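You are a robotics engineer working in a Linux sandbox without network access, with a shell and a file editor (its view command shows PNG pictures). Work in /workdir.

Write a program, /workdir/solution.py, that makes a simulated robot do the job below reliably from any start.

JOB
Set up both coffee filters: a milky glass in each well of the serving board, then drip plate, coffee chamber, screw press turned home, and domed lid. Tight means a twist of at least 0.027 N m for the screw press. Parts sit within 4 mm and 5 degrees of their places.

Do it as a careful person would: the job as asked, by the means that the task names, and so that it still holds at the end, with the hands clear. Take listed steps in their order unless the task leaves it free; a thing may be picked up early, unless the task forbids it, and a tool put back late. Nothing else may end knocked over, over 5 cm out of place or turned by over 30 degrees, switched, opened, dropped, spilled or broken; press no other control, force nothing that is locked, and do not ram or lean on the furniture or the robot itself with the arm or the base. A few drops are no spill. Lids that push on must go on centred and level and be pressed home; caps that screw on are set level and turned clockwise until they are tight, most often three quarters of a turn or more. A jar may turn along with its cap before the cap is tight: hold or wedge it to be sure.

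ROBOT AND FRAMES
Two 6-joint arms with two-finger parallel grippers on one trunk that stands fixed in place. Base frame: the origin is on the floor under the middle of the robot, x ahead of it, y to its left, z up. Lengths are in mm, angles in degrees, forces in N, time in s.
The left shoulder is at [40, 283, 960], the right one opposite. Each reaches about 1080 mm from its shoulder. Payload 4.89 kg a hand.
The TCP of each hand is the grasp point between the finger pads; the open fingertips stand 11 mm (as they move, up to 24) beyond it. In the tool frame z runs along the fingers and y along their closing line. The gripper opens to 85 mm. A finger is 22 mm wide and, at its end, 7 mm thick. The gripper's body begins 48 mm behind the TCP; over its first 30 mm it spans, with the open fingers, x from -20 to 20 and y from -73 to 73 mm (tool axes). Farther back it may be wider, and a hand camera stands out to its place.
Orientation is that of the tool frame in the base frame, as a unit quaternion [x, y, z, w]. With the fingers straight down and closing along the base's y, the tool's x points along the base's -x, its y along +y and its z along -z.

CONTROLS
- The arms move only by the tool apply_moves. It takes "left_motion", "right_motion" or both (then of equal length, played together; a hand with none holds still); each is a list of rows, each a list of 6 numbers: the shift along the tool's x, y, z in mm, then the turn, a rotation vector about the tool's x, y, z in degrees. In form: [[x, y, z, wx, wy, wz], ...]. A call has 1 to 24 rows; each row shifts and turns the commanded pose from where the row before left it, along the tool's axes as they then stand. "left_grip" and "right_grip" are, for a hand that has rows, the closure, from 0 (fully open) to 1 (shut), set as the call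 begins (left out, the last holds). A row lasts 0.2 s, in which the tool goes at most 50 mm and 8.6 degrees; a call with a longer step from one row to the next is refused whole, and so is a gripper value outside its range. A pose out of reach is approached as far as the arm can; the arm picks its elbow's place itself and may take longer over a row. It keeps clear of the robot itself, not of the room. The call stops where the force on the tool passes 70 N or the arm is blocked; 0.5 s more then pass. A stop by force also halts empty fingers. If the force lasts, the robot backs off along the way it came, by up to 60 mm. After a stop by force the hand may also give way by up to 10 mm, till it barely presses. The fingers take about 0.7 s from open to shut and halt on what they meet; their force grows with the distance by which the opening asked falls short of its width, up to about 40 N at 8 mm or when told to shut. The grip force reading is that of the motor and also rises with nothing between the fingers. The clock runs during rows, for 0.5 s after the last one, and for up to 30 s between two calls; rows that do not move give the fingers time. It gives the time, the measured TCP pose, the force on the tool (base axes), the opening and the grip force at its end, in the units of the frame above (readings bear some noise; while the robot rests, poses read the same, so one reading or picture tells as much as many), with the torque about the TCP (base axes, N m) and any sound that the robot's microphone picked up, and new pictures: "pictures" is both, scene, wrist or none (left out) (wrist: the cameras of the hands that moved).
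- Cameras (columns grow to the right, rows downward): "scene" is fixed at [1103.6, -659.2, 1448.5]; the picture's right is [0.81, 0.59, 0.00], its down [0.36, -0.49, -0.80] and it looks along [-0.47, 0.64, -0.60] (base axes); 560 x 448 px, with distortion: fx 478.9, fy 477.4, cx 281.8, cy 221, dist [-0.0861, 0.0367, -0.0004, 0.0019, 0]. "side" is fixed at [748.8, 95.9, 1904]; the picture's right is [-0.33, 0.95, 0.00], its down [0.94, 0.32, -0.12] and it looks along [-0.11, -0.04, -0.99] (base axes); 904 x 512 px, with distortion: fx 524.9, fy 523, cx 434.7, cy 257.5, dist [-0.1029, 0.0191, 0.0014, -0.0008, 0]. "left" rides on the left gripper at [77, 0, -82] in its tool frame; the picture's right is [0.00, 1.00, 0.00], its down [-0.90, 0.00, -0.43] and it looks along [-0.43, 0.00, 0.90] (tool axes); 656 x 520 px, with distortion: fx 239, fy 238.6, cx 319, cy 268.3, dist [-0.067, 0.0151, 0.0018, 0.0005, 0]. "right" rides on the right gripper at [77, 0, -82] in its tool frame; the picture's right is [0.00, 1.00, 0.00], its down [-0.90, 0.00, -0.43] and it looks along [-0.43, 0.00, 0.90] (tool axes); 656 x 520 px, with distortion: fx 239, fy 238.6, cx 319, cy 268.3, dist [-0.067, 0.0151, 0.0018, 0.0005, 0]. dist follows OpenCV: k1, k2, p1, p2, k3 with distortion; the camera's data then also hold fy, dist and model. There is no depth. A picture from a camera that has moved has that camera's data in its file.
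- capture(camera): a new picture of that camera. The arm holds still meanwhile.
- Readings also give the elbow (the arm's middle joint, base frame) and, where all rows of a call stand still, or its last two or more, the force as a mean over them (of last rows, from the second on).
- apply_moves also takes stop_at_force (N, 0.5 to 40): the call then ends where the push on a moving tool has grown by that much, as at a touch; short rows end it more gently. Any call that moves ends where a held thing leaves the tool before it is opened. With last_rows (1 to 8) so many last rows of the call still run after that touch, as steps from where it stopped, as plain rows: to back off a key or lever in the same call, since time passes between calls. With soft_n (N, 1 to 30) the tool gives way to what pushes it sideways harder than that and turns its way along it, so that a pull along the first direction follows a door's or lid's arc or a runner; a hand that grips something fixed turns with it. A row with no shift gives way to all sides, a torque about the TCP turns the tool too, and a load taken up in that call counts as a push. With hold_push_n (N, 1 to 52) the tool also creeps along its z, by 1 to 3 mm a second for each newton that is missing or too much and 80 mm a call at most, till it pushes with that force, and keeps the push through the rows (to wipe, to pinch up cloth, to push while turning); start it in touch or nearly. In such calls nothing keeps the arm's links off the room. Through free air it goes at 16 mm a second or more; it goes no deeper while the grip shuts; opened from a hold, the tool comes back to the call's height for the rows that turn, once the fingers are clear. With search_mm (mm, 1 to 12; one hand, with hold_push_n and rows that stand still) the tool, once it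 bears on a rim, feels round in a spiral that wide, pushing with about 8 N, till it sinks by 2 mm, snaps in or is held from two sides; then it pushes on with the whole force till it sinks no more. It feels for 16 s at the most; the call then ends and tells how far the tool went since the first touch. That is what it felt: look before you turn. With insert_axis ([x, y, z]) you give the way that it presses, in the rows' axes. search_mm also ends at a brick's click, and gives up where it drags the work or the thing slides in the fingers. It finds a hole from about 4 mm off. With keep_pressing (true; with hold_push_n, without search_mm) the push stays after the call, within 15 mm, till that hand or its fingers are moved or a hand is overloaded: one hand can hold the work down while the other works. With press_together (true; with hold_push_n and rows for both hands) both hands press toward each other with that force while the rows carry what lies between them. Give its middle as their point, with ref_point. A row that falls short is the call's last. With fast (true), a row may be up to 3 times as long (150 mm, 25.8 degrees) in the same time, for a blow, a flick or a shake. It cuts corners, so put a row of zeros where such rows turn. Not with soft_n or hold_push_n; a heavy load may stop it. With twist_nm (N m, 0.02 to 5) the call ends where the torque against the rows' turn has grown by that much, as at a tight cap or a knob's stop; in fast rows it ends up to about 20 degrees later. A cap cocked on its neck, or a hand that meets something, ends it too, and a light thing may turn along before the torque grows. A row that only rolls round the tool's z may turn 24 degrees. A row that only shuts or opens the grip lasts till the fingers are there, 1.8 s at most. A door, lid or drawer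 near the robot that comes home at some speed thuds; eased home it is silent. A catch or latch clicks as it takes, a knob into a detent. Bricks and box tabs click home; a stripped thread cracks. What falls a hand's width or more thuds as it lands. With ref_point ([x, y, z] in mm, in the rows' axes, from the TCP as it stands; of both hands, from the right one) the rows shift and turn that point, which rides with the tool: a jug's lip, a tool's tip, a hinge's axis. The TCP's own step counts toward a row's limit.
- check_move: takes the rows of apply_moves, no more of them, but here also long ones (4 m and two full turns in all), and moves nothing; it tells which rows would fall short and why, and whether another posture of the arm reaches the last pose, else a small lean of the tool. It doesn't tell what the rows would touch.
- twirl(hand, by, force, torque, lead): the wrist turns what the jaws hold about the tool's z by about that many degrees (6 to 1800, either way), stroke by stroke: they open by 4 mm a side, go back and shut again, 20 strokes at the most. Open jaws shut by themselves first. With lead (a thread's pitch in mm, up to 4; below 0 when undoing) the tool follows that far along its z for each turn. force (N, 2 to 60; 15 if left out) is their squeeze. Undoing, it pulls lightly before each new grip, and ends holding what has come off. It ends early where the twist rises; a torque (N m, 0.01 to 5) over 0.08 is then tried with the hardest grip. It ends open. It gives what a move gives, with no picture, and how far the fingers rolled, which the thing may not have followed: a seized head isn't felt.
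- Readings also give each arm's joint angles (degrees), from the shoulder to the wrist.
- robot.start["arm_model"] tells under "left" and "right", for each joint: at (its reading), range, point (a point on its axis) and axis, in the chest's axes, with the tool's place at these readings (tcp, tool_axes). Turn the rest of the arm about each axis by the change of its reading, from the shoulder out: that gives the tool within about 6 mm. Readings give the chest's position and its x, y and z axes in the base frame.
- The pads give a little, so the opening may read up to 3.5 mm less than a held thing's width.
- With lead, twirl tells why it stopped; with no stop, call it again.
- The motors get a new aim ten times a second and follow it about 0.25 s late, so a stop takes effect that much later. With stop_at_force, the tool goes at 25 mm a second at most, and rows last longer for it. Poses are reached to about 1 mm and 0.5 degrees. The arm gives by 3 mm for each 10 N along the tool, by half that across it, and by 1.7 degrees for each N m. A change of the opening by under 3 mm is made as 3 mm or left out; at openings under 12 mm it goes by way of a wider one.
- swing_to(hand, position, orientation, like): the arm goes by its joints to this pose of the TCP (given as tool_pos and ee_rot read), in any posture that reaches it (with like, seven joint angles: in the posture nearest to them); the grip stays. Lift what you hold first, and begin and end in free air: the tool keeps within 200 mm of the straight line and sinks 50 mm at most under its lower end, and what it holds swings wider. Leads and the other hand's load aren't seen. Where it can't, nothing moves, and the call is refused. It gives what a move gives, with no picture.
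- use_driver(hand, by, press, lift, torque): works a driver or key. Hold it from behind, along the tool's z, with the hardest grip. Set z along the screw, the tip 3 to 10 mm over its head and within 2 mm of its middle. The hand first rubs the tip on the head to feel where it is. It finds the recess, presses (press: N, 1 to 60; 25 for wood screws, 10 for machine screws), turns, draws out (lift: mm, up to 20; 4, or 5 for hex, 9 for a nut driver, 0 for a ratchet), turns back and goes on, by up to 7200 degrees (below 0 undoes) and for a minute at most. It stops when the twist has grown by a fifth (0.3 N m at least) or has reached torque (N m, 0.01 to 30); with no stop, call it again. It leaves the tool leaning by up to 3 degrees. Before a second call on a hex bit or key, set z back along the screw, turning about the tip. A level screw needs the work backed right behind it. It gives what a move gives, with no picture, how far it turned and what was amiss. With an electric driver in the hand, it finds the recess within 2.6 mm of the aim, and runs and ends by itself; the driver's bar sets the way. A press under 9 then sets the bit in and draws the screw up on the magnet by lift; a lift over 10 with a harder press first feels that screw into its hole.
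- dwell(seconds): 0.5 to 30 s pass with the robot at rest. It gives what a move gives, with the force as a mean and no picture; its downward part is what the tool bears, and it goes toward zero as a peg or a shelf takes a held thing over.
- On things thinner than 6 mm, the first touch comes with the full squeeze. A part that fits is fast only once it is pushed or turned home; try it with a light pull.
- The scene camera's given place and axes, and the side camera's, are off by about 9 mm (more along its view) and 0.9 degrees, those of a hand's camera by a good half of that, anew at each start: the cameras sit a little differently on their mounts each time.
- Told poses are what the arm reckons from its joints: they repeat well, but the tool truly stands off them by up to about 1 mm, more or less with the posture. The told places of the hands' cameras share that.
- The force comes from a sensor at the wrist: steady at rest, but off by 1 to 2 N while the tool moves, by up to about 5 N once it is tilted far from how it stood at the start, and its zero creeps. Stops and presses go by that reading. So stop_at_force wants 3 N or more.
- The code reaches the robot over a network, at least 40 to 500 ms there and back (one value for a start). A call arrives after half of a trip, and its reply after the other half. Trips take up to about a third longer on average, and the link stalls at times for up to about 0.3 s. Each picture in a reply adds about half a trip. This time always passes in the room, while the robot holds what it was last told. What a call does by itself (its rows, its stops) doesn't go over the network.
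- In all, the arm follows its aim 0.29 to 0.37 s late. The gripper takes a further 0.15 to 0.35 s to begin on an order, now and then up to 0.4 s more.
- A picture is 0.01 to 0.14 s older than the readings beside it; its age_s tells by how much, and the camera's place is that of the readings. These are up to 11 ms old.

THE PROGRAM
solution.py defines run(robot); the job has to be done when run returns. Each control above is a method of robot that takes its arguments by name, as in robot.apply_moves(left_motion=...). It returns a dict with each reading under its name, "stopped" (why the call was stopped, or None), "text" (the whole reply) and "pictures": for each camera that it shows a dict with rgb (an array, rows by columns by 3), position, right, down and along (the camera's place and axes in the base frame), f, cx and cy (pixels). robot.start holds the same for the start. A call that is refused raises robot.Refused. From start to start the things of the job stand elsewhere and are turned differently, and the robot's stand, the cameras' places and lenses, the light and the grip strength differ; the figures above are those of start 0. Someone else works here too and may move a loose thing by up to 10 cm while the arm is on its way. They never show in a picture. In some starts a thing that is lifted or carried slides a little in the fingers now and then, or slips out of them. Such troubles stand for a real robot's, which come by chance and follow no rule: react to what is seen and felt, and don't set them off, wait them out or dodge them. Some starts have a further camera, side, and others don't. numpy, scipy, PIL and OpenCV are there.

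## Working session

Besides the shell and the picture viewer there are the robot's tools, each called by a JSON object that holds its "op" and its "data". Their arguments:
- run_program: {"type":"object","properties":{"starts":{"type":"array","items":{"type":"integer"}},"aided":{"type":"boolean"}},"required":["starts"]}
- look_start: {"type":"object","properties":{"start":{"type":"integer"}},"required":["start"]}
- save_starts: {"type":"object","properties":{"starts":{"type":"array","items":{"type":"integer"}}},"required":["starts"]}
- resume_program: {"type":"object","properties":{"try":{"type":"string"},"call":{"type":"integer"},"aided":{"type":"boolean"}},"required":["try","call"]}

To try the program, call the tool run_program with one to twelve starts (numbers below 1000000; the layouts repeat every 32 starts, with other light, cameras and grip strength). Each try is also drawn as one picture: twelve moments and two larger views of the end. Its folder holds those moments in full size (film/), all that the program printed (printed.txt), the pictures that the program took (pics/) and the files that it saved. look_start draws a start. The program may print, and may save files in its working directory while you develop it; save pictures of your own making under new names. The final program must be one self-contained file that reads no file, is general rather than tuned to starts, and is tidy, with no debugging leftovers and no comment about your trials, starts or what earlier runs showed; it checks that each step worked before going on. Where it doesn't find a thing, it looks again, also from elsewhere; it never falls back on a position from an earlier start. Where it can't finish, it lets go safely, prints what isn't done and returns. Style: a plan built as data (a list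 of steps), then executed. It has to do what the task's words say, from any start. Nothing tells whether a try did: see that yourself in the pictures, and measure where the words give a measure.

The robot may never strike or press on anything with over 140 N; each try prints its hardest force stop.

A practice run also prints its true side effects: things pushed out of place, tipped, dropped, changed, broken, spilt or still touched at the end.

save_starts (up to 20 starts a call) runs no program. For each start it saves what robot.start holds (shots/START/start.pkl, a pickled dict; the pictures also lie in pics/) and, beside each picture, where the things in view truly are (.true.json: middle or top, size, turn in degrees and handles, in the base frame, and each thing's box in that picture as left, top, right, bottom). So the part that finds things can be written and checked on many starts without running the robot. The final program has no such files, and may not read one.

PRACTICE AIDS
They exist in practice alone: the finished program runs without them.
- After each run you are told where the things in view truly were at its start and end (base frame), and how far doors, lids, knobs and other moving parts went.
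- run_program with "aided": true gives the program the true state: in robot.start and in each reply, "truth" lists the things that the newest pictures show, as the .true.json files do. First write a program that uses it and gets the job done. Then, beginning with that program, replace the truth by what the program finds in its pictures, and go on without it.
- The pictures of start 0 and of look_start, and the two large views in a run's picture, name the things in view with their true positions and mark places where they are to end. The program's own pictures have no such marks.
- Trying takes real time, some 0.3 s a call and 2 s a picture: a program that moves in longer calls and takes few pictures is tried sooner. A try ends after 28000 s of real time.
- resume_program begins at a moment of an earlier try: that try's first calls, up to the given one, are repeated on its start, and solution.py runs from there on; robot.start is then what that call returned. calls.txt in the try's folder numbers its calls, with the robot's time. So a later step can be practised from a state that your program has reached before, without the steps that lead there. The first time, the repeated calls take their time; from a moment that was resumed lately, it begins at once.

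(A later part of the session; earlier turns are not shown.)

{"op": "run_program", "data": {"starts": [85,117,49,52], "aided": true}}

```text
start 85: the program ran to its end; ended at 734 s after 355 calls; force stops 0; side effects: none; picture: runs/050_start85/film.png
truly, at the start (base frame, mm): milky glass middle [841.0, -123.0, 842.0], turned -17.0 degrees; drip plate middle [1065.0, -150.0, 809.0], turned -175.0 degrees; coffee chamber middle [1002.0, 5.0, 830.0], turned 116.0 degrees; domed lid middle [763.0, 27.0, 818.0], turned 116.0 degrees; milky glass middle [452.0, -149.0, 842.0], turned 165.0 degrees; drip plate middle [318.0, -132.0, 809.0], turned 180.0 degrees; coffee chamber middle [314.0, -19.0, 830.0], turned 59.0 degrees; domed lid middle [410.0, 54.0, 818.0], turned -177.0 degrees; screw press middle [472.0, -41.0, 823.0], turned -103.0 degrees; screw press middle [653.0, 57.0, 823.0], turned -35.0 degrees; mixing bowl middle [570.0, -300.0, 827.0], turned -180.0 degrees; pork piece middle [416.0, -299.0, 825.0], turned 90.0 degrees; pork piece middle [390.0, -272.0, 824.0], turned 180.0 degrees; pork bowl middle [390.0, -300.0, 833.0], turned 180.0 degrees; pork piece middle [390.0, -328.0, 824.0], turned 0.0 degrees; pork piece middle [362.0, -300.0, 824.0], turned -90.0 degrees
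truly, at the end (base frame, mm): milky glass middle [699.0, -105.0, 850.0], turned -16.0 degrees; drip plate middle [698.0, -105.0, 896.0], turned 89.0 degrees; coffee chamber middle [699.0, -105.0, 925.0], turned -36.0 degrees; domed lid middle [699.0, -105.0, 968.0], turned 105.0 degrees; milky glass middle [584.0, -104.0, 850.0], turned 171.0 degrees; drip plate middle [583.0, -105.0, 896.0], turned 86.0 degrees; coffee chamber middle [582.0, -104.0, 925.0], turned -28.0 degrees; domed lid middle [582.0, -105.0, 968.0], turned 179.0 degrees; screw press middle [582.0, -104.0, 940.0], turned 160.0 degrees; screw press middle [699.0, -105.0, 940.0], turned -137.0 degrees; pork piece middle [390.0, -328.0, 824.0], turned 0.0 degrees; pork piece middle [416.0, -299.0, 825.0], turned 90.0 degrees; pork bowl middle [390.0, -300.0, 833.0], turned 180.0 degrees; pork piece middle [362.0, -300.0, 824.0], turned -90.0 degrees; pork piece middle [390.0, -272.0, 824.0], turned 180.0 degrees; mixing bowl middle [570.0, -300.0, 827.0], turned -180.0 degrees
truly, parts that move: utensil drawer slides from 0 (shut) to 315 (open) mm: 0 at the start, 0 to 0 on the way, 0 at the end; spoon drawer slides from 0 (shut) to 315 (open) mm: 0 at the start, 0 to 0 on the way, 0 at the end
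200   456s    tighten True turned 2200 ['-0.010', '0.080', '0.070', '0.080', '0.050']
318   654s    tighten True turned 2190 ['0.010', '0.083', '0.060', '0.060', '0.053']
Both filters are set up.

start 117: the program ran to its end; ended at 800 s after 359 calls; force stops 0; side effects: none; picture: runs/050_start117/film.png
truly, at the start (base frame, mm): milky glass middle [841.0, -122.0, 842.0], turned -17.0 degrees; drip plate middle [1065.0, -149.0, 809.0], turned -175.0 degrees; coffee chamber middle [1002.0, 6.0, 830.0], turned 116.0 degrees; domed lid middle [763.0, 27.0, 818.0], turned 116.0 degrees; milky glass middle [452.0, -149.0, 842.0], turned 165.0 degrees; drip plate middle [318.0, -132.0, 809.0], turned 180.0 degrees; coffee chamber middle [314.0, -19.0, 830.0], turned 59.0 degrees; domed lid middle [410.0, 54.0, 818.0], turned -177.0 degrees; screw press middle [472.0, -41.0, 823.0], turned -103.0 degrees; screw press middle [653.0, 57.0, 823.0], turned -35.0 degrees; mixing bowl middle [570.0, -300.0, 827.0], turned -180.0 degrees; pork piece middle [417.0, -299.0, 825.0], turned 90.0 degrees; pork piece middle [390.0, -328.0, 824.0], turned 0.0 degrees; pork bowl middle [390.0, -300.0, 833.0], turned -180.0 degrees; lime half middle [728.0, -290.0, 821.0], turned -90.0 degrees; pork piece middle [390.0, -272.0, 824.0], turned -180.0 degrees
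truly, at the end (base frame, mm): milky glass middle [700.0, -104.0, 850.0], turned -15.0 degrees; drip plate middle [699.0, -105.0, 896.0], turned 87.0 degrees; coffee chamber middle [698.0, -104.0, 925.0], turned -40.0 degrees; domed lid middle [698.0, -105.0, 968.0], turned 105.0 degrees; milky glass middle [584.0, -104.0, 850.0], turned 171.0 degrees; drip plate middle [586.0, -105.0, 896.0], turned 118.0 degrees; coffee chamber middle [586.0, -105.0, 925.0], turned 7.0 degrees; domed lid middle [586.0, -105.0, 968.0], turned -158.0 degrees; screw press middle [586.0, -105.0, 940.0], turned -165.0 degrees; screw press middle [698.0, -104.0, 940.0], turned -141.0 degrees; pork piece middle [390.0, -328.0, 824.0], turned 0.0 degrees; pork piece middle [417.0, -299.0, 825.0], turned 90.0 degrees; pork bowl middle [390.0, -300.0, 833.0], turned -180.0 degrees; pork piece middle [362.0, -300.0, 824.0], turned -90.0 degrees; pork piece middle [390.0, -272.0, 824.0], turned -180.0 degrees; mixing bowl middle [570.0, -300.0, 827.0], turned -180.0 degrees
truly, parts that move: utensil drawer slides from 0 (shut) to 315 (open) mm: 0 at the start, 0 to 0 on the way, 0 at the end
207   518s    tighten True turned 2161 ['0.003', '0.067', '0.073', '0.057', '0.067']
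322   718s    tighten True turned 2188 ['0.010', '0.080', '0.043', '0.060', '0.050']
Both filters are set up.

start 49: the program ran to its end; ended at 288 s after 94 calls; force stops 0; side effects: none; picture: runs/050_start49/film.png
truly, at the start (base frame, mm): milky glass middle [867.0, -165.0, 842.0], turned 7.0 degrees; drip plate middle [1057.0, -196.0, 809.0], turned -83.0 degrees; coffee chamber middle [1014.0, -25.0, 830.0], turned 86.0 degrees; domed lid middle [828.0, -7.0, 818.0], turned -55.0 degrees; milky glass middle [499.0, -153.0, 842.0], turned -159.0 degrees; drip plate middle [360.0, -173.0, 809.0], turned 177.0 degrees; coffee chamber middle [373.0, -39.0, 830.0], turned 89.0 degrees; domed lid middle [511.0, -20.0, 818.0], turned -174.0 degrees; screw press middle [719.0, -42.0, 823.0], turned 4.0 degrees; screw press middle [610.0, -7.0, 823.0], turned -25.0 degrees; pork piece middle [467.0, -349.0, 825.0], turned 90.0 degrees; pork piece middle [440.0, -378.0, 824.0], turned 0.0 degrees; pork bowl middle [440.0, -350.0, 833.0], turned -180.0 degrees; mixing bowl middle [620.0, -350.0, 827.0], turned -180.0 degrees; pork piece middle [440.0, -322.0, 824.0], turned -180.0 degrees; pork piece middle [412.0, -350.0, 824.0], turned -90.0 degrees
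truly, at the end (base frame, mm): milky glass middle [748.0, -155.0, 850.0], turned 9.0 degrees; drip plate middle [748.0, -155.0, 896.0], turned -92.0 degrees; coffee chamber middle [749.0, -155.0, 925.0], turned 82.0 degrees; domed lid middle [828.0, -7.0, 818.0], turned -55.0 degrees; milky glass middle [632.0, -155.0, 850.0], turned -153.0 degrees; drip plate middle [632.0, -155.0, 896.0], turned 178.0 degrees; coffee chamber middle [632.0, -155.0, 925.0], turned 95.0 degrees; domed lid middle [511.0, -20.0, 818.0], turned -174.0 degrees; screw press middle [719.0, -42.0, 823.0], turned 4.0 degrees; screw press middle [610.0, -7.0, 823.0], turned -25.0 degrees; pork piece middle [440.0, -378.0, 824.0], turned 0.0 degrees; pork bowl middle [440.0, -350.0, 833.0], turned -180.0 degrees; pork piece middle [412.0, -350.0, 824.0], turned -90.0 degrees; pork piece middle [467.0, -349.0, 825.0], turned 90.0 degrees; pork piece middle [440.0, -322.0, 824.0], turned -180.0 degrees; mixing bowl middle [620.0, -350.0, 827.0], turned -180.0 degrees
truly, parts that move: utensil drawer slides from 0 (shut) to 315 (open) mm: 0 at the start, 0 to 0 on the way, 0 at the end
 44   156s   MOVED screw press [609.9  -7.7 800.4] [498.5 -25.7 800.4] err [-111.5  -18.7    0.9] tilt 0
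Could not set the screw press of filter 1: no hand has the reach and the room to get at the screw press.
Not done: set the screw press of filter 1; turn the screw press of filter 1 home; set the screw press of filter 2; turn the screw press of filter 2 home; set the domed lid of filter 1; set the domed lid of filter 2; inspect both filters.

start 52: the program ran to its end; ended at 783 s after 352 calls; force stops 0; side effects: none; picture: runs/050_start52/film.png
truly, at the start (base frame, mm): milky glass middle [819.0, -132.0, 842.0], turned -125.0 degrees; drip plate middle [1015.0, -127.0, 809.0], turned -17.0 degrees; coffee chamber middle [948.0, 5.0, 830.0], turned -31.0 degrees; domed lid middle [845.0, 12.0, 818.0], turned -96.0 degrees; milky glass middle [463.0, -56.0, 842.0], turned 172.0 degrees; drip plate middle [343.0, -146.0, 809.0], turned -169.0 degrees; coffee chamber middle [351.0, -1.0, 830.0], turned -126.0 degrees; domed lid middle [471.0, 36.0, 818.0], turned -87.0 degrees; screw press middle [750.0, 4.0, 823.0], turned -59.0 degrees; screw press middle [555.0, 39.0, 823.0], turned 169.0 degrees; mixing bowl middle [570.0, -300.0, 827.0], turned -180.0 degrees; pork piece middle [416.0, -299.0, 825.0], turned 90.0 degrees; pork piece middle [390.0, -272.0, 824.0], turned 180.0 degrees; pork bowl middle [390.0, -300.0, 833.0], turned 180.0 degrees; pork piece middle [390.0, -328.0, 824.0], turned 0.0 degrees; pork piece middle [362.0, -300.0, 824.0], turned -90.0 degrees
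truly, at the end (base frame, mm): milky glass middle [699.0, -104.0, 850.0], turned -123.0 degrees; drip plate middle [698.0, -104.0, 896.0], turned -77.0 degrees; coffee chamber middle [698.0, -105.0, 925.0], turned -102.0 degrees; domed lid middle [698.0, -105.0, 968.0], turned -107.0 degrees; milky glass middle [583.0, -105.0, 850.0], turned 172.0 degrees; drip plate middle [582.0, -106.0, 896.0], turned 111.0 degrees; coffee chamber middle [582.0, -105.0, 925.0], turned 157.0 degrees; domed lid middle [582.0, -104.0, 968.0], turned -92.0 degrees; screw press middle [698.0, -105.0, 940.0], turned -135.0 degrees; screw press middle [582.0, -105.0, 940.0], turned 76.0 degrees; pork piece middle [390.0, -328.0, 824.0], turned 0.0 degrees; pork piece middle [416.0, -299.0, 825.0], turned 90.0 degrees; pork bowl middle [390.0, -300.0, 833.0], turned 180.0 degrees; pork piece middle [362.0, -300.0, 824.0], turned -90.0 degrees; pork piece middle [390.0, -272.0, 824.0], turned 180.0 degrees; mixing bowl middle [570.0, -300.0, 827.0], turned -180.0 degrees
truly, parts that move: utensil drawer slides from 0 (shut) to 315 (open) mm: 0 at the start, 0 to 0 on the way, 0 at the end; spoon drawer slides from 0 (shut) to 315 (open) mm: 0 at the start, 0 to 0 on the way, 0 at the end
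 82   264s    again coffee chamber None [947.8   4.9 800.1] err [-0.2 -0.1  0.1] tilt 0
 83   267s   reach False left cost 32.50 [945.4   5.6 854.4 -17.3  25. ]
 87   282s    again coffee chamber None [946.7   4.7 800.1] err [-1.3 -0.3  0.1] tilt 0
202   496s    tighten True turned 2173 ['0.010', '0.090', '0.077', '0.077', '0.073']
315   696s    tighten True turned 2159 ['0.010', '0.083', '0.083', '0.047', '0.050']
Both filters are set up.
```

```bash
cd /workdir && wc -l src/*.py && cat mk.sh && cat src/e_job.py
```

```text
  422 src/a_core.py
  219 src/b_view.py
  354 src/c_find.py
  438 src/d_grip.py
  482 src/e_job.py
 1915 total
#!/bin/sh
cd /workdir
cat src/a_core.py src/b_view.py src/c_find.py src/d_grip.py src/e_job.py > /tmp/m.py
if [ "$1" = final ]; then cp /tmp/m.py solution.py; else cat /tmp/m.py dev/trace.py $1 > solution.py; fi
python3 -c "import ast;ast.parse(open('/workdir/solution.py').read())"


# ---------------------------------------------------------------- the steps

TRIES = 6
TALLEST = 105.0    # of the things on the counter
BOARD_GAZES = ((0, 15, 240), (90, 0, 240), (160, -30, 260), (-90, 0, 240))    # turn, lean and distance
SURVEYS = (  # spots to look at, along and across the board: the usual ones, then a wider round
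    ((-430, 70), (-300, -70), (-170, 70), (170, -70), (300, 70), (430, -70)),
    ((-560, 0), (-380, -170), (-120, -170), (120, -170), (380, -170), (560, 0), (380, 170), (0, 170), (-380, 170)))
NUDGES = ((0, 0), (0, 0), (0, 0), (1.5, 0), (-1.5, 0), (0, 1.5), (0, -1.5))


class Job:
    """The steps of the plan. Each checks its own result, and raises Unfinished where it cannot get there."""

    def __init__(self, robot):
        self.robot, self.world = robot, World()
        self.arms = [Arm(robot, side, self.world) for side in ("left", "right")]
        self.shoulders = np.array([arm.base for arm in self.arms])
        self.high_up = max(arm.pose[2] for arm in self.arms)
        self.board = self.hold = None
        self.views, self.spots = [], []

    def nearest_arm(self, place):
        return min(self.arms, key=lambda arm: np.linalg.norm((arm.base - place)[:2]))

    def park(self, arm):
        goal = np.array([arm.base[0] + 370, 0.9 * arm.base[1], self.high_up, 0, 0])
        if np.linalg.norm(arm.pose[:3] - goal[:3]) > 10:
            arm.travel(goal)

    def make_way(self, arm):
        for other in self.arms:
            if other is not arm:
                self.park(other)
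        return arm

    # ---- the board and the parts

    def overviews(self):
        """Views of the whole workplace: those of the start, then new ones with the hands elsewhere."""
        fixed = {name: picture for name, picture in self.robot.start["pictures"].items() if name in ("scene", "side")}
        yield [View(picture, np.zeros(6)) for picture in fixed.values()]
        for arm, ahead, aside in itertools.product(self.arms, (450, 700), (0.9, 0.3)):
            view = self.make_way(arm).look_from(np.array([ahead, aside * arm.base[1], self.high_up, 0, 10]))
            yield [view] + [View(self.robot.capture(camera=name)["pictures"][name], np.zeros(6)) for name in fixed]

    def take_board(self, board):
        """Notes the board. Until the parts are found, all the counter counts as covered with tall things."""
        self.board, self.world.top = board, board[2]
        self.world.stacks = [{WELL: Part(WELL, well)} for well in wells_of(board)]
        self.world.clutter = np.array([[*board[:2], 3000, board[2] + TALLEST]])

    def find_board(self):
        for views in self.overviews():
            for guess in board_guesses(views, self.shoulders)[:2]:
                target = np.r_[guess[:2], max(guess[2], self.high_up - 400)]
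                view = self.make_way(self.nearest_arm(target)).look_at(target, 0, 15, 360)
                for closer in board_guesses([view] + views, self.shoulders)[:2]:
                    board, support = fit_board([view], closer)
                    if support > 0.4:
                        return self.take_board(board)
        raise Unfinished("it does not show in any picture")

    def survey(self, arm, spots):
        """Views of those of some spots, given along and across the board, that lie on an arm's side."""
        along = np.subtract(*self.world.wells()[::-1]) / WELL_SPACING
        targets = [arm.in_front(self.board[:3] + a * along + b * np.cross(UP, along)) for a, b in spots]
        targets = [target for target in targets if self.nearest_arm(target) is arm]
        self.spots += targets
        leans = [np.clip((np.linalg.norm(arm.base - target) - 800) / 6, 0, 20) for target in targets]
        return [self.make_way(arm).look_at(target, 0, lean, 310) for target, lean in zip(targets, leans)]

    def calibrate_cameras(self):
        """Each hand views the board from all sides, which tells how its camera truly sits."""
        boards = []
        for arm in sorted(self.arms, key=lambda arm: np.linalg.norm((arm.base - self.board[:3])[:2])):
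            views = []
            for further in (0, 50):
                views += [self.make_way(arm).look_at(self.board[:3], turn + further / 2, lean, distance + further)
                          for turn, lean, distance in BOARD_GAZES]
                guess = [*board_guesses(views, self.shoulders), self.board][0]
                views += [] if further else self.survey(arm, SURVEYS[0])
                arm.camera_error[:] = 0
                board, support = fit_board(views, self.board if further else guess, arm.camera_error)
                if support > 0.7:
                    break
            else:
                raise Unfinished(f"the board does not show clearly to the {arm.side} camera")
            arm.wells = wells_of(board)
            self.views += views
            boards.append(board)
        self.take_board(np.r_[np.mean(boards, axis=0)[:3], boards[0][3]])

    def on_counter(self, views, low, high):
        """The parts that stand on the counter within a rectangle."""
        return [part for part in find_parts(views, low, high, self.world.top)
                if np.min(np.linalg.norm(self.world.wells() - part.foot, axis=1)) > 45]

    def take_stock(self):
        for spots in ((), *SURVEYS[1:]):
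            self.views += [view for arm in self.arms for view in self.survey(arm, spots)]
            low, high = np.min(self.spots, axis=0)[:2] - 170, np.max(self.spots, axis=0)[:2] + 170
            parts = self.on_counter(self.views, low, high)
            missing = [kind.name for kind in KINDS if sum(part.kind is kind for part in parts) < 2]
            if not missing:
                break
        else:
            raise Unfinished("fewer than two show of: " + ", ".join(missing))
        self.world.loose = [part for kind in KINDS for part in [p for p in parts if p.kind is kind][:2]]
        self.world.places = [part.foot for part in self.world.loose]
        self.world.clutter = np.reshape([part.bounds() for part in parts if part not in self.world.loose], (-1, 4))
        rims = find_rims(self.views, low - 70, high + 70, self.world.top, self.world.obstacles())
        self.world.clutter = np.vstack([self.world.clutter, rims])
        self.views.clear()

    def notice(self, views, middle, reach):
        """Notes where the loose parts near a place stand now, and returns those that show."""
        found, seen = self.on_counter(views, middle[:2] - reach, middle[:2] + reach), []
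        pairs = [(new, old) for new in found for old in self.world.loose if new.kind is old.kind]
        for new, old in sorted(pairs, key=lambda pair: gap_between(*pair)):
            moved = np.linalg.norm(new.foot - old.foot)
            if new in found and old not in seen and moved < reach:
                old.foot = new.foot if moved > 10 else old.foot
                found.remove(new)
                seen.append(old)
        return seen

    def facing_views(self, part, asides):
        """Views of a part from the side to which its upper end points, so that its rims do not show edge-on."""
        arm = self.make_way(self.nearest_arm(part.foot))
        turn, lean = wrap(part.bearing() + 180 * (part.up[2] > 0) - arm.heading(part.foot)), 25
        if np.hypot(*part.up[:2]) < 0.4:
            turn, lean = 0, 10
        elif abs(turn) > 100:
            turn, lean = wrap(turn + 180), -45
        return [arm.look_at(part.middle(), turn + aside, lean, 220) for aside in asides]

    def candidates(self, part):
        """Looks ever farther around a part's last place. Yields poses that it may have, and how well each shows."""
        kind, last = part.kind, np.r_[part.middle()[:2], self.world.top]
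        seats = [Part(kind, seat_on(stack, kind)) for stack in self.world.stacks
                 if np.linalg.norm(stack[WELL].foot - last) < 150]
        for middle in (last, *last + ring(220, 0, 6)[0]):
            arm = self.make_way(self.nearest_arm(middle))
            views = [arm.look_at(arm.in_front(spot), 0, 10, 300) for spot in middle + ring(70, 0, 4)[0]]
            self.notice(views, middle, 170)
            guesses = itertools.chain([part], seats, fallen_guesses(views, self.world, part, middle, 150))
            for guess in find_fallen(views, self.world, part, guesses):
                found, support = fit_any_way(self.facing_views(guess, (-35, 35)), guess)
                if could_rest(found, self.world, part):
                    yield found, support

    def search(self, part):
        """Finds a part that is not where it was; it may have fallen over."""
        found, best = None, 0.5
        for candidate, support in self.candidates(part):
            if support > best:
                found, best = candidate, support
            if best > 0.61:
                break
        if found is None:
            raise Unfinished(f"the {part.kind.name} is not to be found")
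        if part.kind is CHAMBER:
            found = open_end_up(*self.facing_views(found, (0,)), found)
        level = found.tilt() < 4 and abs(found.foot[2] - self.world.top) < 4
        part.foot, part.up = (np.r_[found.middle()[:2], self.world.top], UP) if level else (found.foot, found.up)

    def rearrange(self, part, stack, shunned):
        """Stands a fallen part up, or shoves a part to where a hand can get at it; then looks how it rests."""
        if len(shunned) == TRIES:
            raise Unfinished(f"the {part.kind.name} does not come to stand where a hand can take it")
        if part.tilt() > FALLEN and (way := best_turnover(self.arms, part, shunned)):
            shunned.append(self.turn_over(part, way))
        else:
            shunned.append(self.shove(part, *best_shove(self.arms, part, stack, shunned)))
        self.search(part)

    def shove(self, part, arm, start, end):
        """Pushes a part along the counter with shut fingers. Returns the pose that this began from."""
        self.make_way(arm).grip(0)
        arm.look_from(raised(start, TURNOVER_LIFT))
        if not arm.glide([start], 5, stop_at_force=4):
            arm.glide([end], 5, stop_at_force=6)
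            part.foot = part.foot + SHOVE * (arm.pose - start)[:3] / np.linalg.norm(end - start)
        self.withdraw(arm, TURNOVER_LIFT)
        return start

    def turn_over(self, part, way):
        """Takes a part by its body, turns it and lets it down on a free spot. Returns the pose that it was taken in."""
        arm, opening = self.make_way(way.arm), body_opening(way.width)
        arm.look_from(raised(way.take, TURNOVER_LIFT), opening=opening)
        arm.glide([way.take], 5, stop_at_force=4)
        if arm.pose[2] - way.take[2] < 5 and abs(arm.grip(0) - way.width) < 7:
            self.world.loose.remove(part)
            arm.load = way.load
            if not arm.travel(raised(way.put, TURNOVER_LIFT), rise=TURNOVER_LIFT):
                arm.glide([raised(way.put, 25)], 12)
            arm.glide([raised(arm.pose, way.put[2] - 5 - arm.pose[2])], 3, stop_at_force=4)
            part.foot, part.up = np.r_[arm.pose[:2], self.world.top], UP
            self.world.loose.append(part)
            arm.load = NO_LOAD
        arm.grip(opening)
        self.withdraw(arm, TURNOVER_LIFT)
        return way.take

    # ---- taking a part

    def choose_part(self, kind, well):
        """Of the loose parts of a kind, the one whose way to this well leaves the best way for the other."""
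        def cost(part, stack):
            return best_grip(self.arms, part, stack).cost + 0.03 * np.linalg.norm(part.foot - stack[WELL].foot)

        stacks = [self.world.stacks[well], self.world.stacks[1 - well]]
        orders = itertools.permutations(part for part in self.world.loose if part.kind is kind)
        return min(orders, key=lambda order: sum(map(cost, order, stacks)))[0]

    @staticmethod
    def still_there(part, view, reach=6.0):
        """Whether a view shows a part near its place; if so, that is measured anew."""
        foot = find_again([view], part.kind, part.foot, reach)
        if foot is not None:
            part.foot = foot
        return foot is not None

    def locate(self, part, view, reach=6.0):
        """The same for a part that is to be taken: off the counter it may stand askew."""
        askew = find_askew(view, part) if part.foot[2] > self.world.top + 3 else None
        if askew:
            part.foot, part.up = askew
        return bool(askew) or self.still_there(part, view, reach)

    def reach_for(self, grip, wary):
        """Brings the open fingers round a part, looking at it on the way. Tells whether they got there.

        The fingers hide much of it at last, so only a wary hand turns back when it does not show between them.
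        """
        arm, part, kind = self.make_way(grip.arm), grip.part, grip.part.kind
        hover, planned = hover_height(self.world, part), grip.pose()
        view = arm.look_from(raised(planned, hover), opening=kind.opening)
        seen = self.notice([view], part.foot, 150) if part.foot[2] < self.world.top + 3 else []
        if not self.locate(part, view, 11) and part not in seen:
            self.search(part)
            return False
        room = arm.clearance(grip.pose()[None], kind.opening, self.world.around(part))
        if np.linalg.norm(grip.pose() - planned) > 6 or room < 1 or part.tilt() > FALLEN:
            return False
        arm.glide([raised(grip.pose(), kind.height - kind.floor + 14)], look=True)
        if self.locate(part, arm.settled_view()):
            pose, between = grip.pose(), replace(part)
            if not arm.glide([raised(pose, kind.height - kind.floor + 10), pose], 5, stop_at_force=4, look=True):
                if (self.locate(between, arm.view()) or not wary) and np.linalg.norm(between.foot - part.foot) < 3:
                    return True
        arm.glide([arm.within_reach(raised(arm.pose, grip.pose()[2] + hover - arm.pose[2]))], 20)
        return False

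    def pick(self, part, stack):
        shunned, yaws = [], []
        for attempt in range(TRIES):
            while part.tilt() > FALLEN or (grip := best_grip(self.arms, part, stack, yaws)).cost >= HOPELESS:
                self.rearrange(part, stack, shunned)
            yaws.append(grip.yaw)
            if self.reach_for(grip, wary=attempt % 2 == 0):
                if abs(grip.arm.grip(0, look=True) - part.kind.width) < 4:
                    self.hold = Hold(grip, grip.arm.settled_view())
                    self.world.loose.remove(part)
                    return
                grip.arm.grip(part.kind.opening)
        raise Unfinished("the fingers do not get hold of it")

    # ---- setting it down

    def setting_pose(self, stack):
        hold = self.hold
        poses, costs = setting_poses(hold.arm, hold.part, stack, hold.offset, hold.lean)
        return poses[np.argmin(costs + 0.05 * abs(poses[:, 3] - hold.arm.pose[3]))]

    def sight_seat(self, stack):
        """Carries the load to beside its seat, and measures what it is to be set on."""
        hold, under = self.hold, stack[GOES_ON[self.hold.kind]]
        poses = sighting_poses(hold.arm, self.setting_pose(stack), under, hold.kind)
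        for pose, reach in zip(poses, (6, 6, 20, 40)):
            pose[4] = hold.lean
            rise = max(0, self.world.top + BOARD_HEIGHT + 10 - hold.foot()[2])
            view = hold.arm.look_from(pose, rise=rise)
            if hold.follow(view):
                view.cover(hold.arm.load)
                if self.still_there(under, view, reach):
                    return
        raise Mishap(f"it does not show in the fingers, or the {under.kind.name} is not where it was")

    def lower(self, seat, yaw, wary):
        """Lowers the load until it bears, and tells whether that is in its seat."""
        hold, arm, kind = self.hold, self.hold.arm, self.hold.kind
        above = lambda height: hand_at(seat + height * UP, hold.offset, yaw, hold.lean)
        if hold.support(arm.look_from(above(kind.lip + 12))) < STILL_SEATED and wary:
            return False
        arm.glide([above(kind.lip + 8), above(kind.lip + 4)], 8)
        arm.glide([above(-8)], 2.5, stop_at_force=4)
        hold.make_sure()
        if hold.foot()[2] - seat[2] > kind.lip / 2 + 0.5:
            return False
        if kind in (PRESS, LID):
            arm.glide([above(-14)], 2.5, stop_at_force=12)
        return True

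    def put(self, stack):
        kind = self.hold.kind
        for attempt, nudge in enumerate(NUDGES):
            self.sight_seat(stack)
            seat = seat_on(stack, kind) + [*nudge, 0]
            if self.lower(seat, self.setting_pose(stack)[3], wary=attempt % 2 == 0):
                self.hold.part.foot, self.hold.part.up = np.r_[self.hold.foot()[:2], seat[2]], UP
                return
        raise Mishap("it does not go into its seat")

    def release(self):
        """Opens, draws the fingers up past the part, and returns a view of it."""
        arm, kind = self.hold.arm, self.hold.kind
        self.world.loose.append(self.hold.part)
        self.hold, arm.load = None, NO_LOAD
        arm.grip(release_opening(kind))
        return self.withdraw(arm, kind.height - kind.floor + 15)

    @staticmethod
    def withdraw(arm, height):
        clear = raised(arm.pose, height)
        arm.glide(arm.within_reach(np.linspace(arm.pose, clear, 5)), 20)
        arm.glide([arm.within_reach(raised(clear, 15))], 20, opening=FULL_OPENING, look=True)
        return arm.settled_view()

    def press_is_below(self, rise, press, chamber, view):
        """Whether a view shows a press in a chamber, with its foot less than so much above the chamber's."""
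        foot = find_press(view, chamber.foot) if self.still_there(chamber, view) else None
        if foot is not None:
            press.foot, press.up = foot, UP
        return foot is not None and foot[2] - chamber.foot[2] < rise

    def sits_well(self, stack, part, view, leeway):
        """Whether a view shows a part level and in its place."""
        under = stack[GOES_ON[part.kind]]
        if part.kind is PRESS:
            return self.press_is_below(PRESS.rise + 4, part, under, view)
        if not self.still_there(part, view):
            return False
        axes = fit_part([view], CONTOURS[part.kind], part.foot, freedoms=NEARLY_LEVEL)[1]
        return axes[2, 2] > np.cos(np.radians(leeway + 1)) and np.linalg.norm((part.foot - under.foot)[:2]) < leeway

    def shows_seated(self, stack, part):
        """The same, looking from up to three sides."""
        seat = seat_on(stack, part.kind)
        arm = self.make_way(self.nearest_arm(seat))
        return any(self.sits_well(stack, part, arm.look_at(seat, turn, 10, 190), 4) for turn in (0, 40, -40))

    def has_caught(self, stack, part):
        """Whether a part is a press that sits on the thread, so that lifting it would lift the chamber."""
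        return part.kind is PRESS and self.shows_seated(stack, part)

    def put_aside(self):
        """Sets the load down on a free spot of the counter and lets go. Tells whether it was still in the fingers."""
        hold, arm, part = self.hold, self.hold.arm, self.hold.part
        if hold.gripped():
            conditions = 40, release_opening(hold.kind), self.world.obstacles()
            rated = [rated_poses(arm, spot, hold.offset, hold.lean, *conditions)
                     for spot in free_spots(self.world, part) or [part.foot]]
            poses, costs = (np.concatenate(column) for column in zip(*rated))
            pose = poses[np.argmin(costs + 0.05 * np.linalg.norm(poses - arm.pose, axis=1))]
            arm.travel(raised(pose, 35), rise=10)
            if hold.gripped():
                arm.glide([raised(arm.pose, pose[2] - 8 - arm.pose[2])], 2.5, stop_at_force=4)
        part.foot, part.up, gripped = np.r_[hold.foot()[:2], self.world.top], UP, hold.gripped()
        self.release()
        return gripped

    def carry_to(self, stack, part):
        for attempt in range(TRIES):
            self.pick(part, stack)
            try:
                self.put(stack)
            except Mishap as mishap:
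                reason = str(mishap)
                if self.put_aside():
                    self.mend(stack, GOES_ON[part.kind])
                elif self.has_caught(stack, part):
                    break
                self.search(part)
            else:
                reason, leeway = "it does not stay in its seat", min(3 + 0.5 * attempt, 4)
                if self.sits_well(stack, part, self.release(), leeway) or self.has_caught(stack, part):
                    break
        else:
            raise Unfinished(reason)
        self.world.loose.remove(part)
        stack[part.kind] = part

    def mend(self, stack, kind):
        """Sets a part again that no longer shows in its seat. Tells whether that was needed."""
        if kind is WELL or self.shows_seated(stack, stack[kind]):
            return False
        self.world.loose.append(stack.pop(kind))
        self.carry_to(stack, self.world.loose[-1])
        return True

    def set_part(self, kind, well):
        self.carry_to(self.world.stacks[well], self.choose_part(kind, well))

    # ---- the screw press

    def turn_home(self, well):
        stack = self.world.stacks[well]
        chamber, press, knob = stack[CHAMBER], stack[PRESS], Knob(self.arms, stack)
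        view = self.make_way(knob.arm).look_from(knob.pose(knob.middle, 50), opening=FULL_OPENING)
        home = False
        for push in (12, 12, 15):
            if not self.still_there(chamber, view):
                raise Unfinished("the chamber is not where it was")
            if home and np.linalg.norm(knob.off_centre()) < 2.5:
                break
            knob.approach()
            tight = home or knob.turn_until_tight(push)
            knob.centre()
            view = self.withdraw(knob.arm, 35)
            low = self.press_is_below(HOME_RISE + 2, press, chamber, view)
            home = tight and (low or knob.turned > 5 * 360)
        if not home:
            raise Unfinished("it does not come tight")

    # ---- the end

    def inspect(self):
        """Looks at the finished filters once more, and sets again a lid that has shifted."""
        for _ in range(4):
            if not any(self.mend(stack, LID) for stack in self.world.stacks):
                return
        raise Unfinished("a lid does not stay in its place")

    def clear_hands(self):
        """Sets down whatever is still held, and takes both hands away."""
        if self.hold:
            self.put_aside()
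        for arm in self.arms:
            if arm.read("grip_width") < PRESS.width + 5:
                arm.grip(PRESS.width + 10)
            self.park(arm)


# ---------------------------------------------------------------- the plan

@dataclass(frozen=True)
class Step:
    title: str
    action: object
    arguments: tuple = ()


def make_plan():
    plan = [Step("find the serving board", Job.find_board),
            Step("calibrate the hand cameras", Job.calibrate_cameras),
            Step("find the parts", Job.take_stock)]
    for kind, well in itertools.product(KINDS, (0, 1)):
        plan.append(Step(f"set the {kind.name} of filter {well + 1}", Job.set_part, (kind, well)))
        if kind is PRESS:
            plan.append(Step(f"turn the {kind.name} of filter {well + 1} home", Job.turn_home, (well,)))
    return plan + [Step("inspect both filters", Job.inspect)]


def run(robot):
    job, plan = Job(robot), make_plan()
    for number, step in enumerate(plan):
        try:
            step.action(job, *step.arguments)
        except (Unfinished, robot.Refused) as reason:
            print(f"Could not {step.title}: {reason}.")
            print("Not done: " + "; ".join(left.title for left in plan[number:]) + ".")
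            break
    else:
        print("Both filters are set up.")
    try:
        job.clear_hands()
    except robot.Refused as reason:
        print(f"Could not take the hands away: {reason}.")
```

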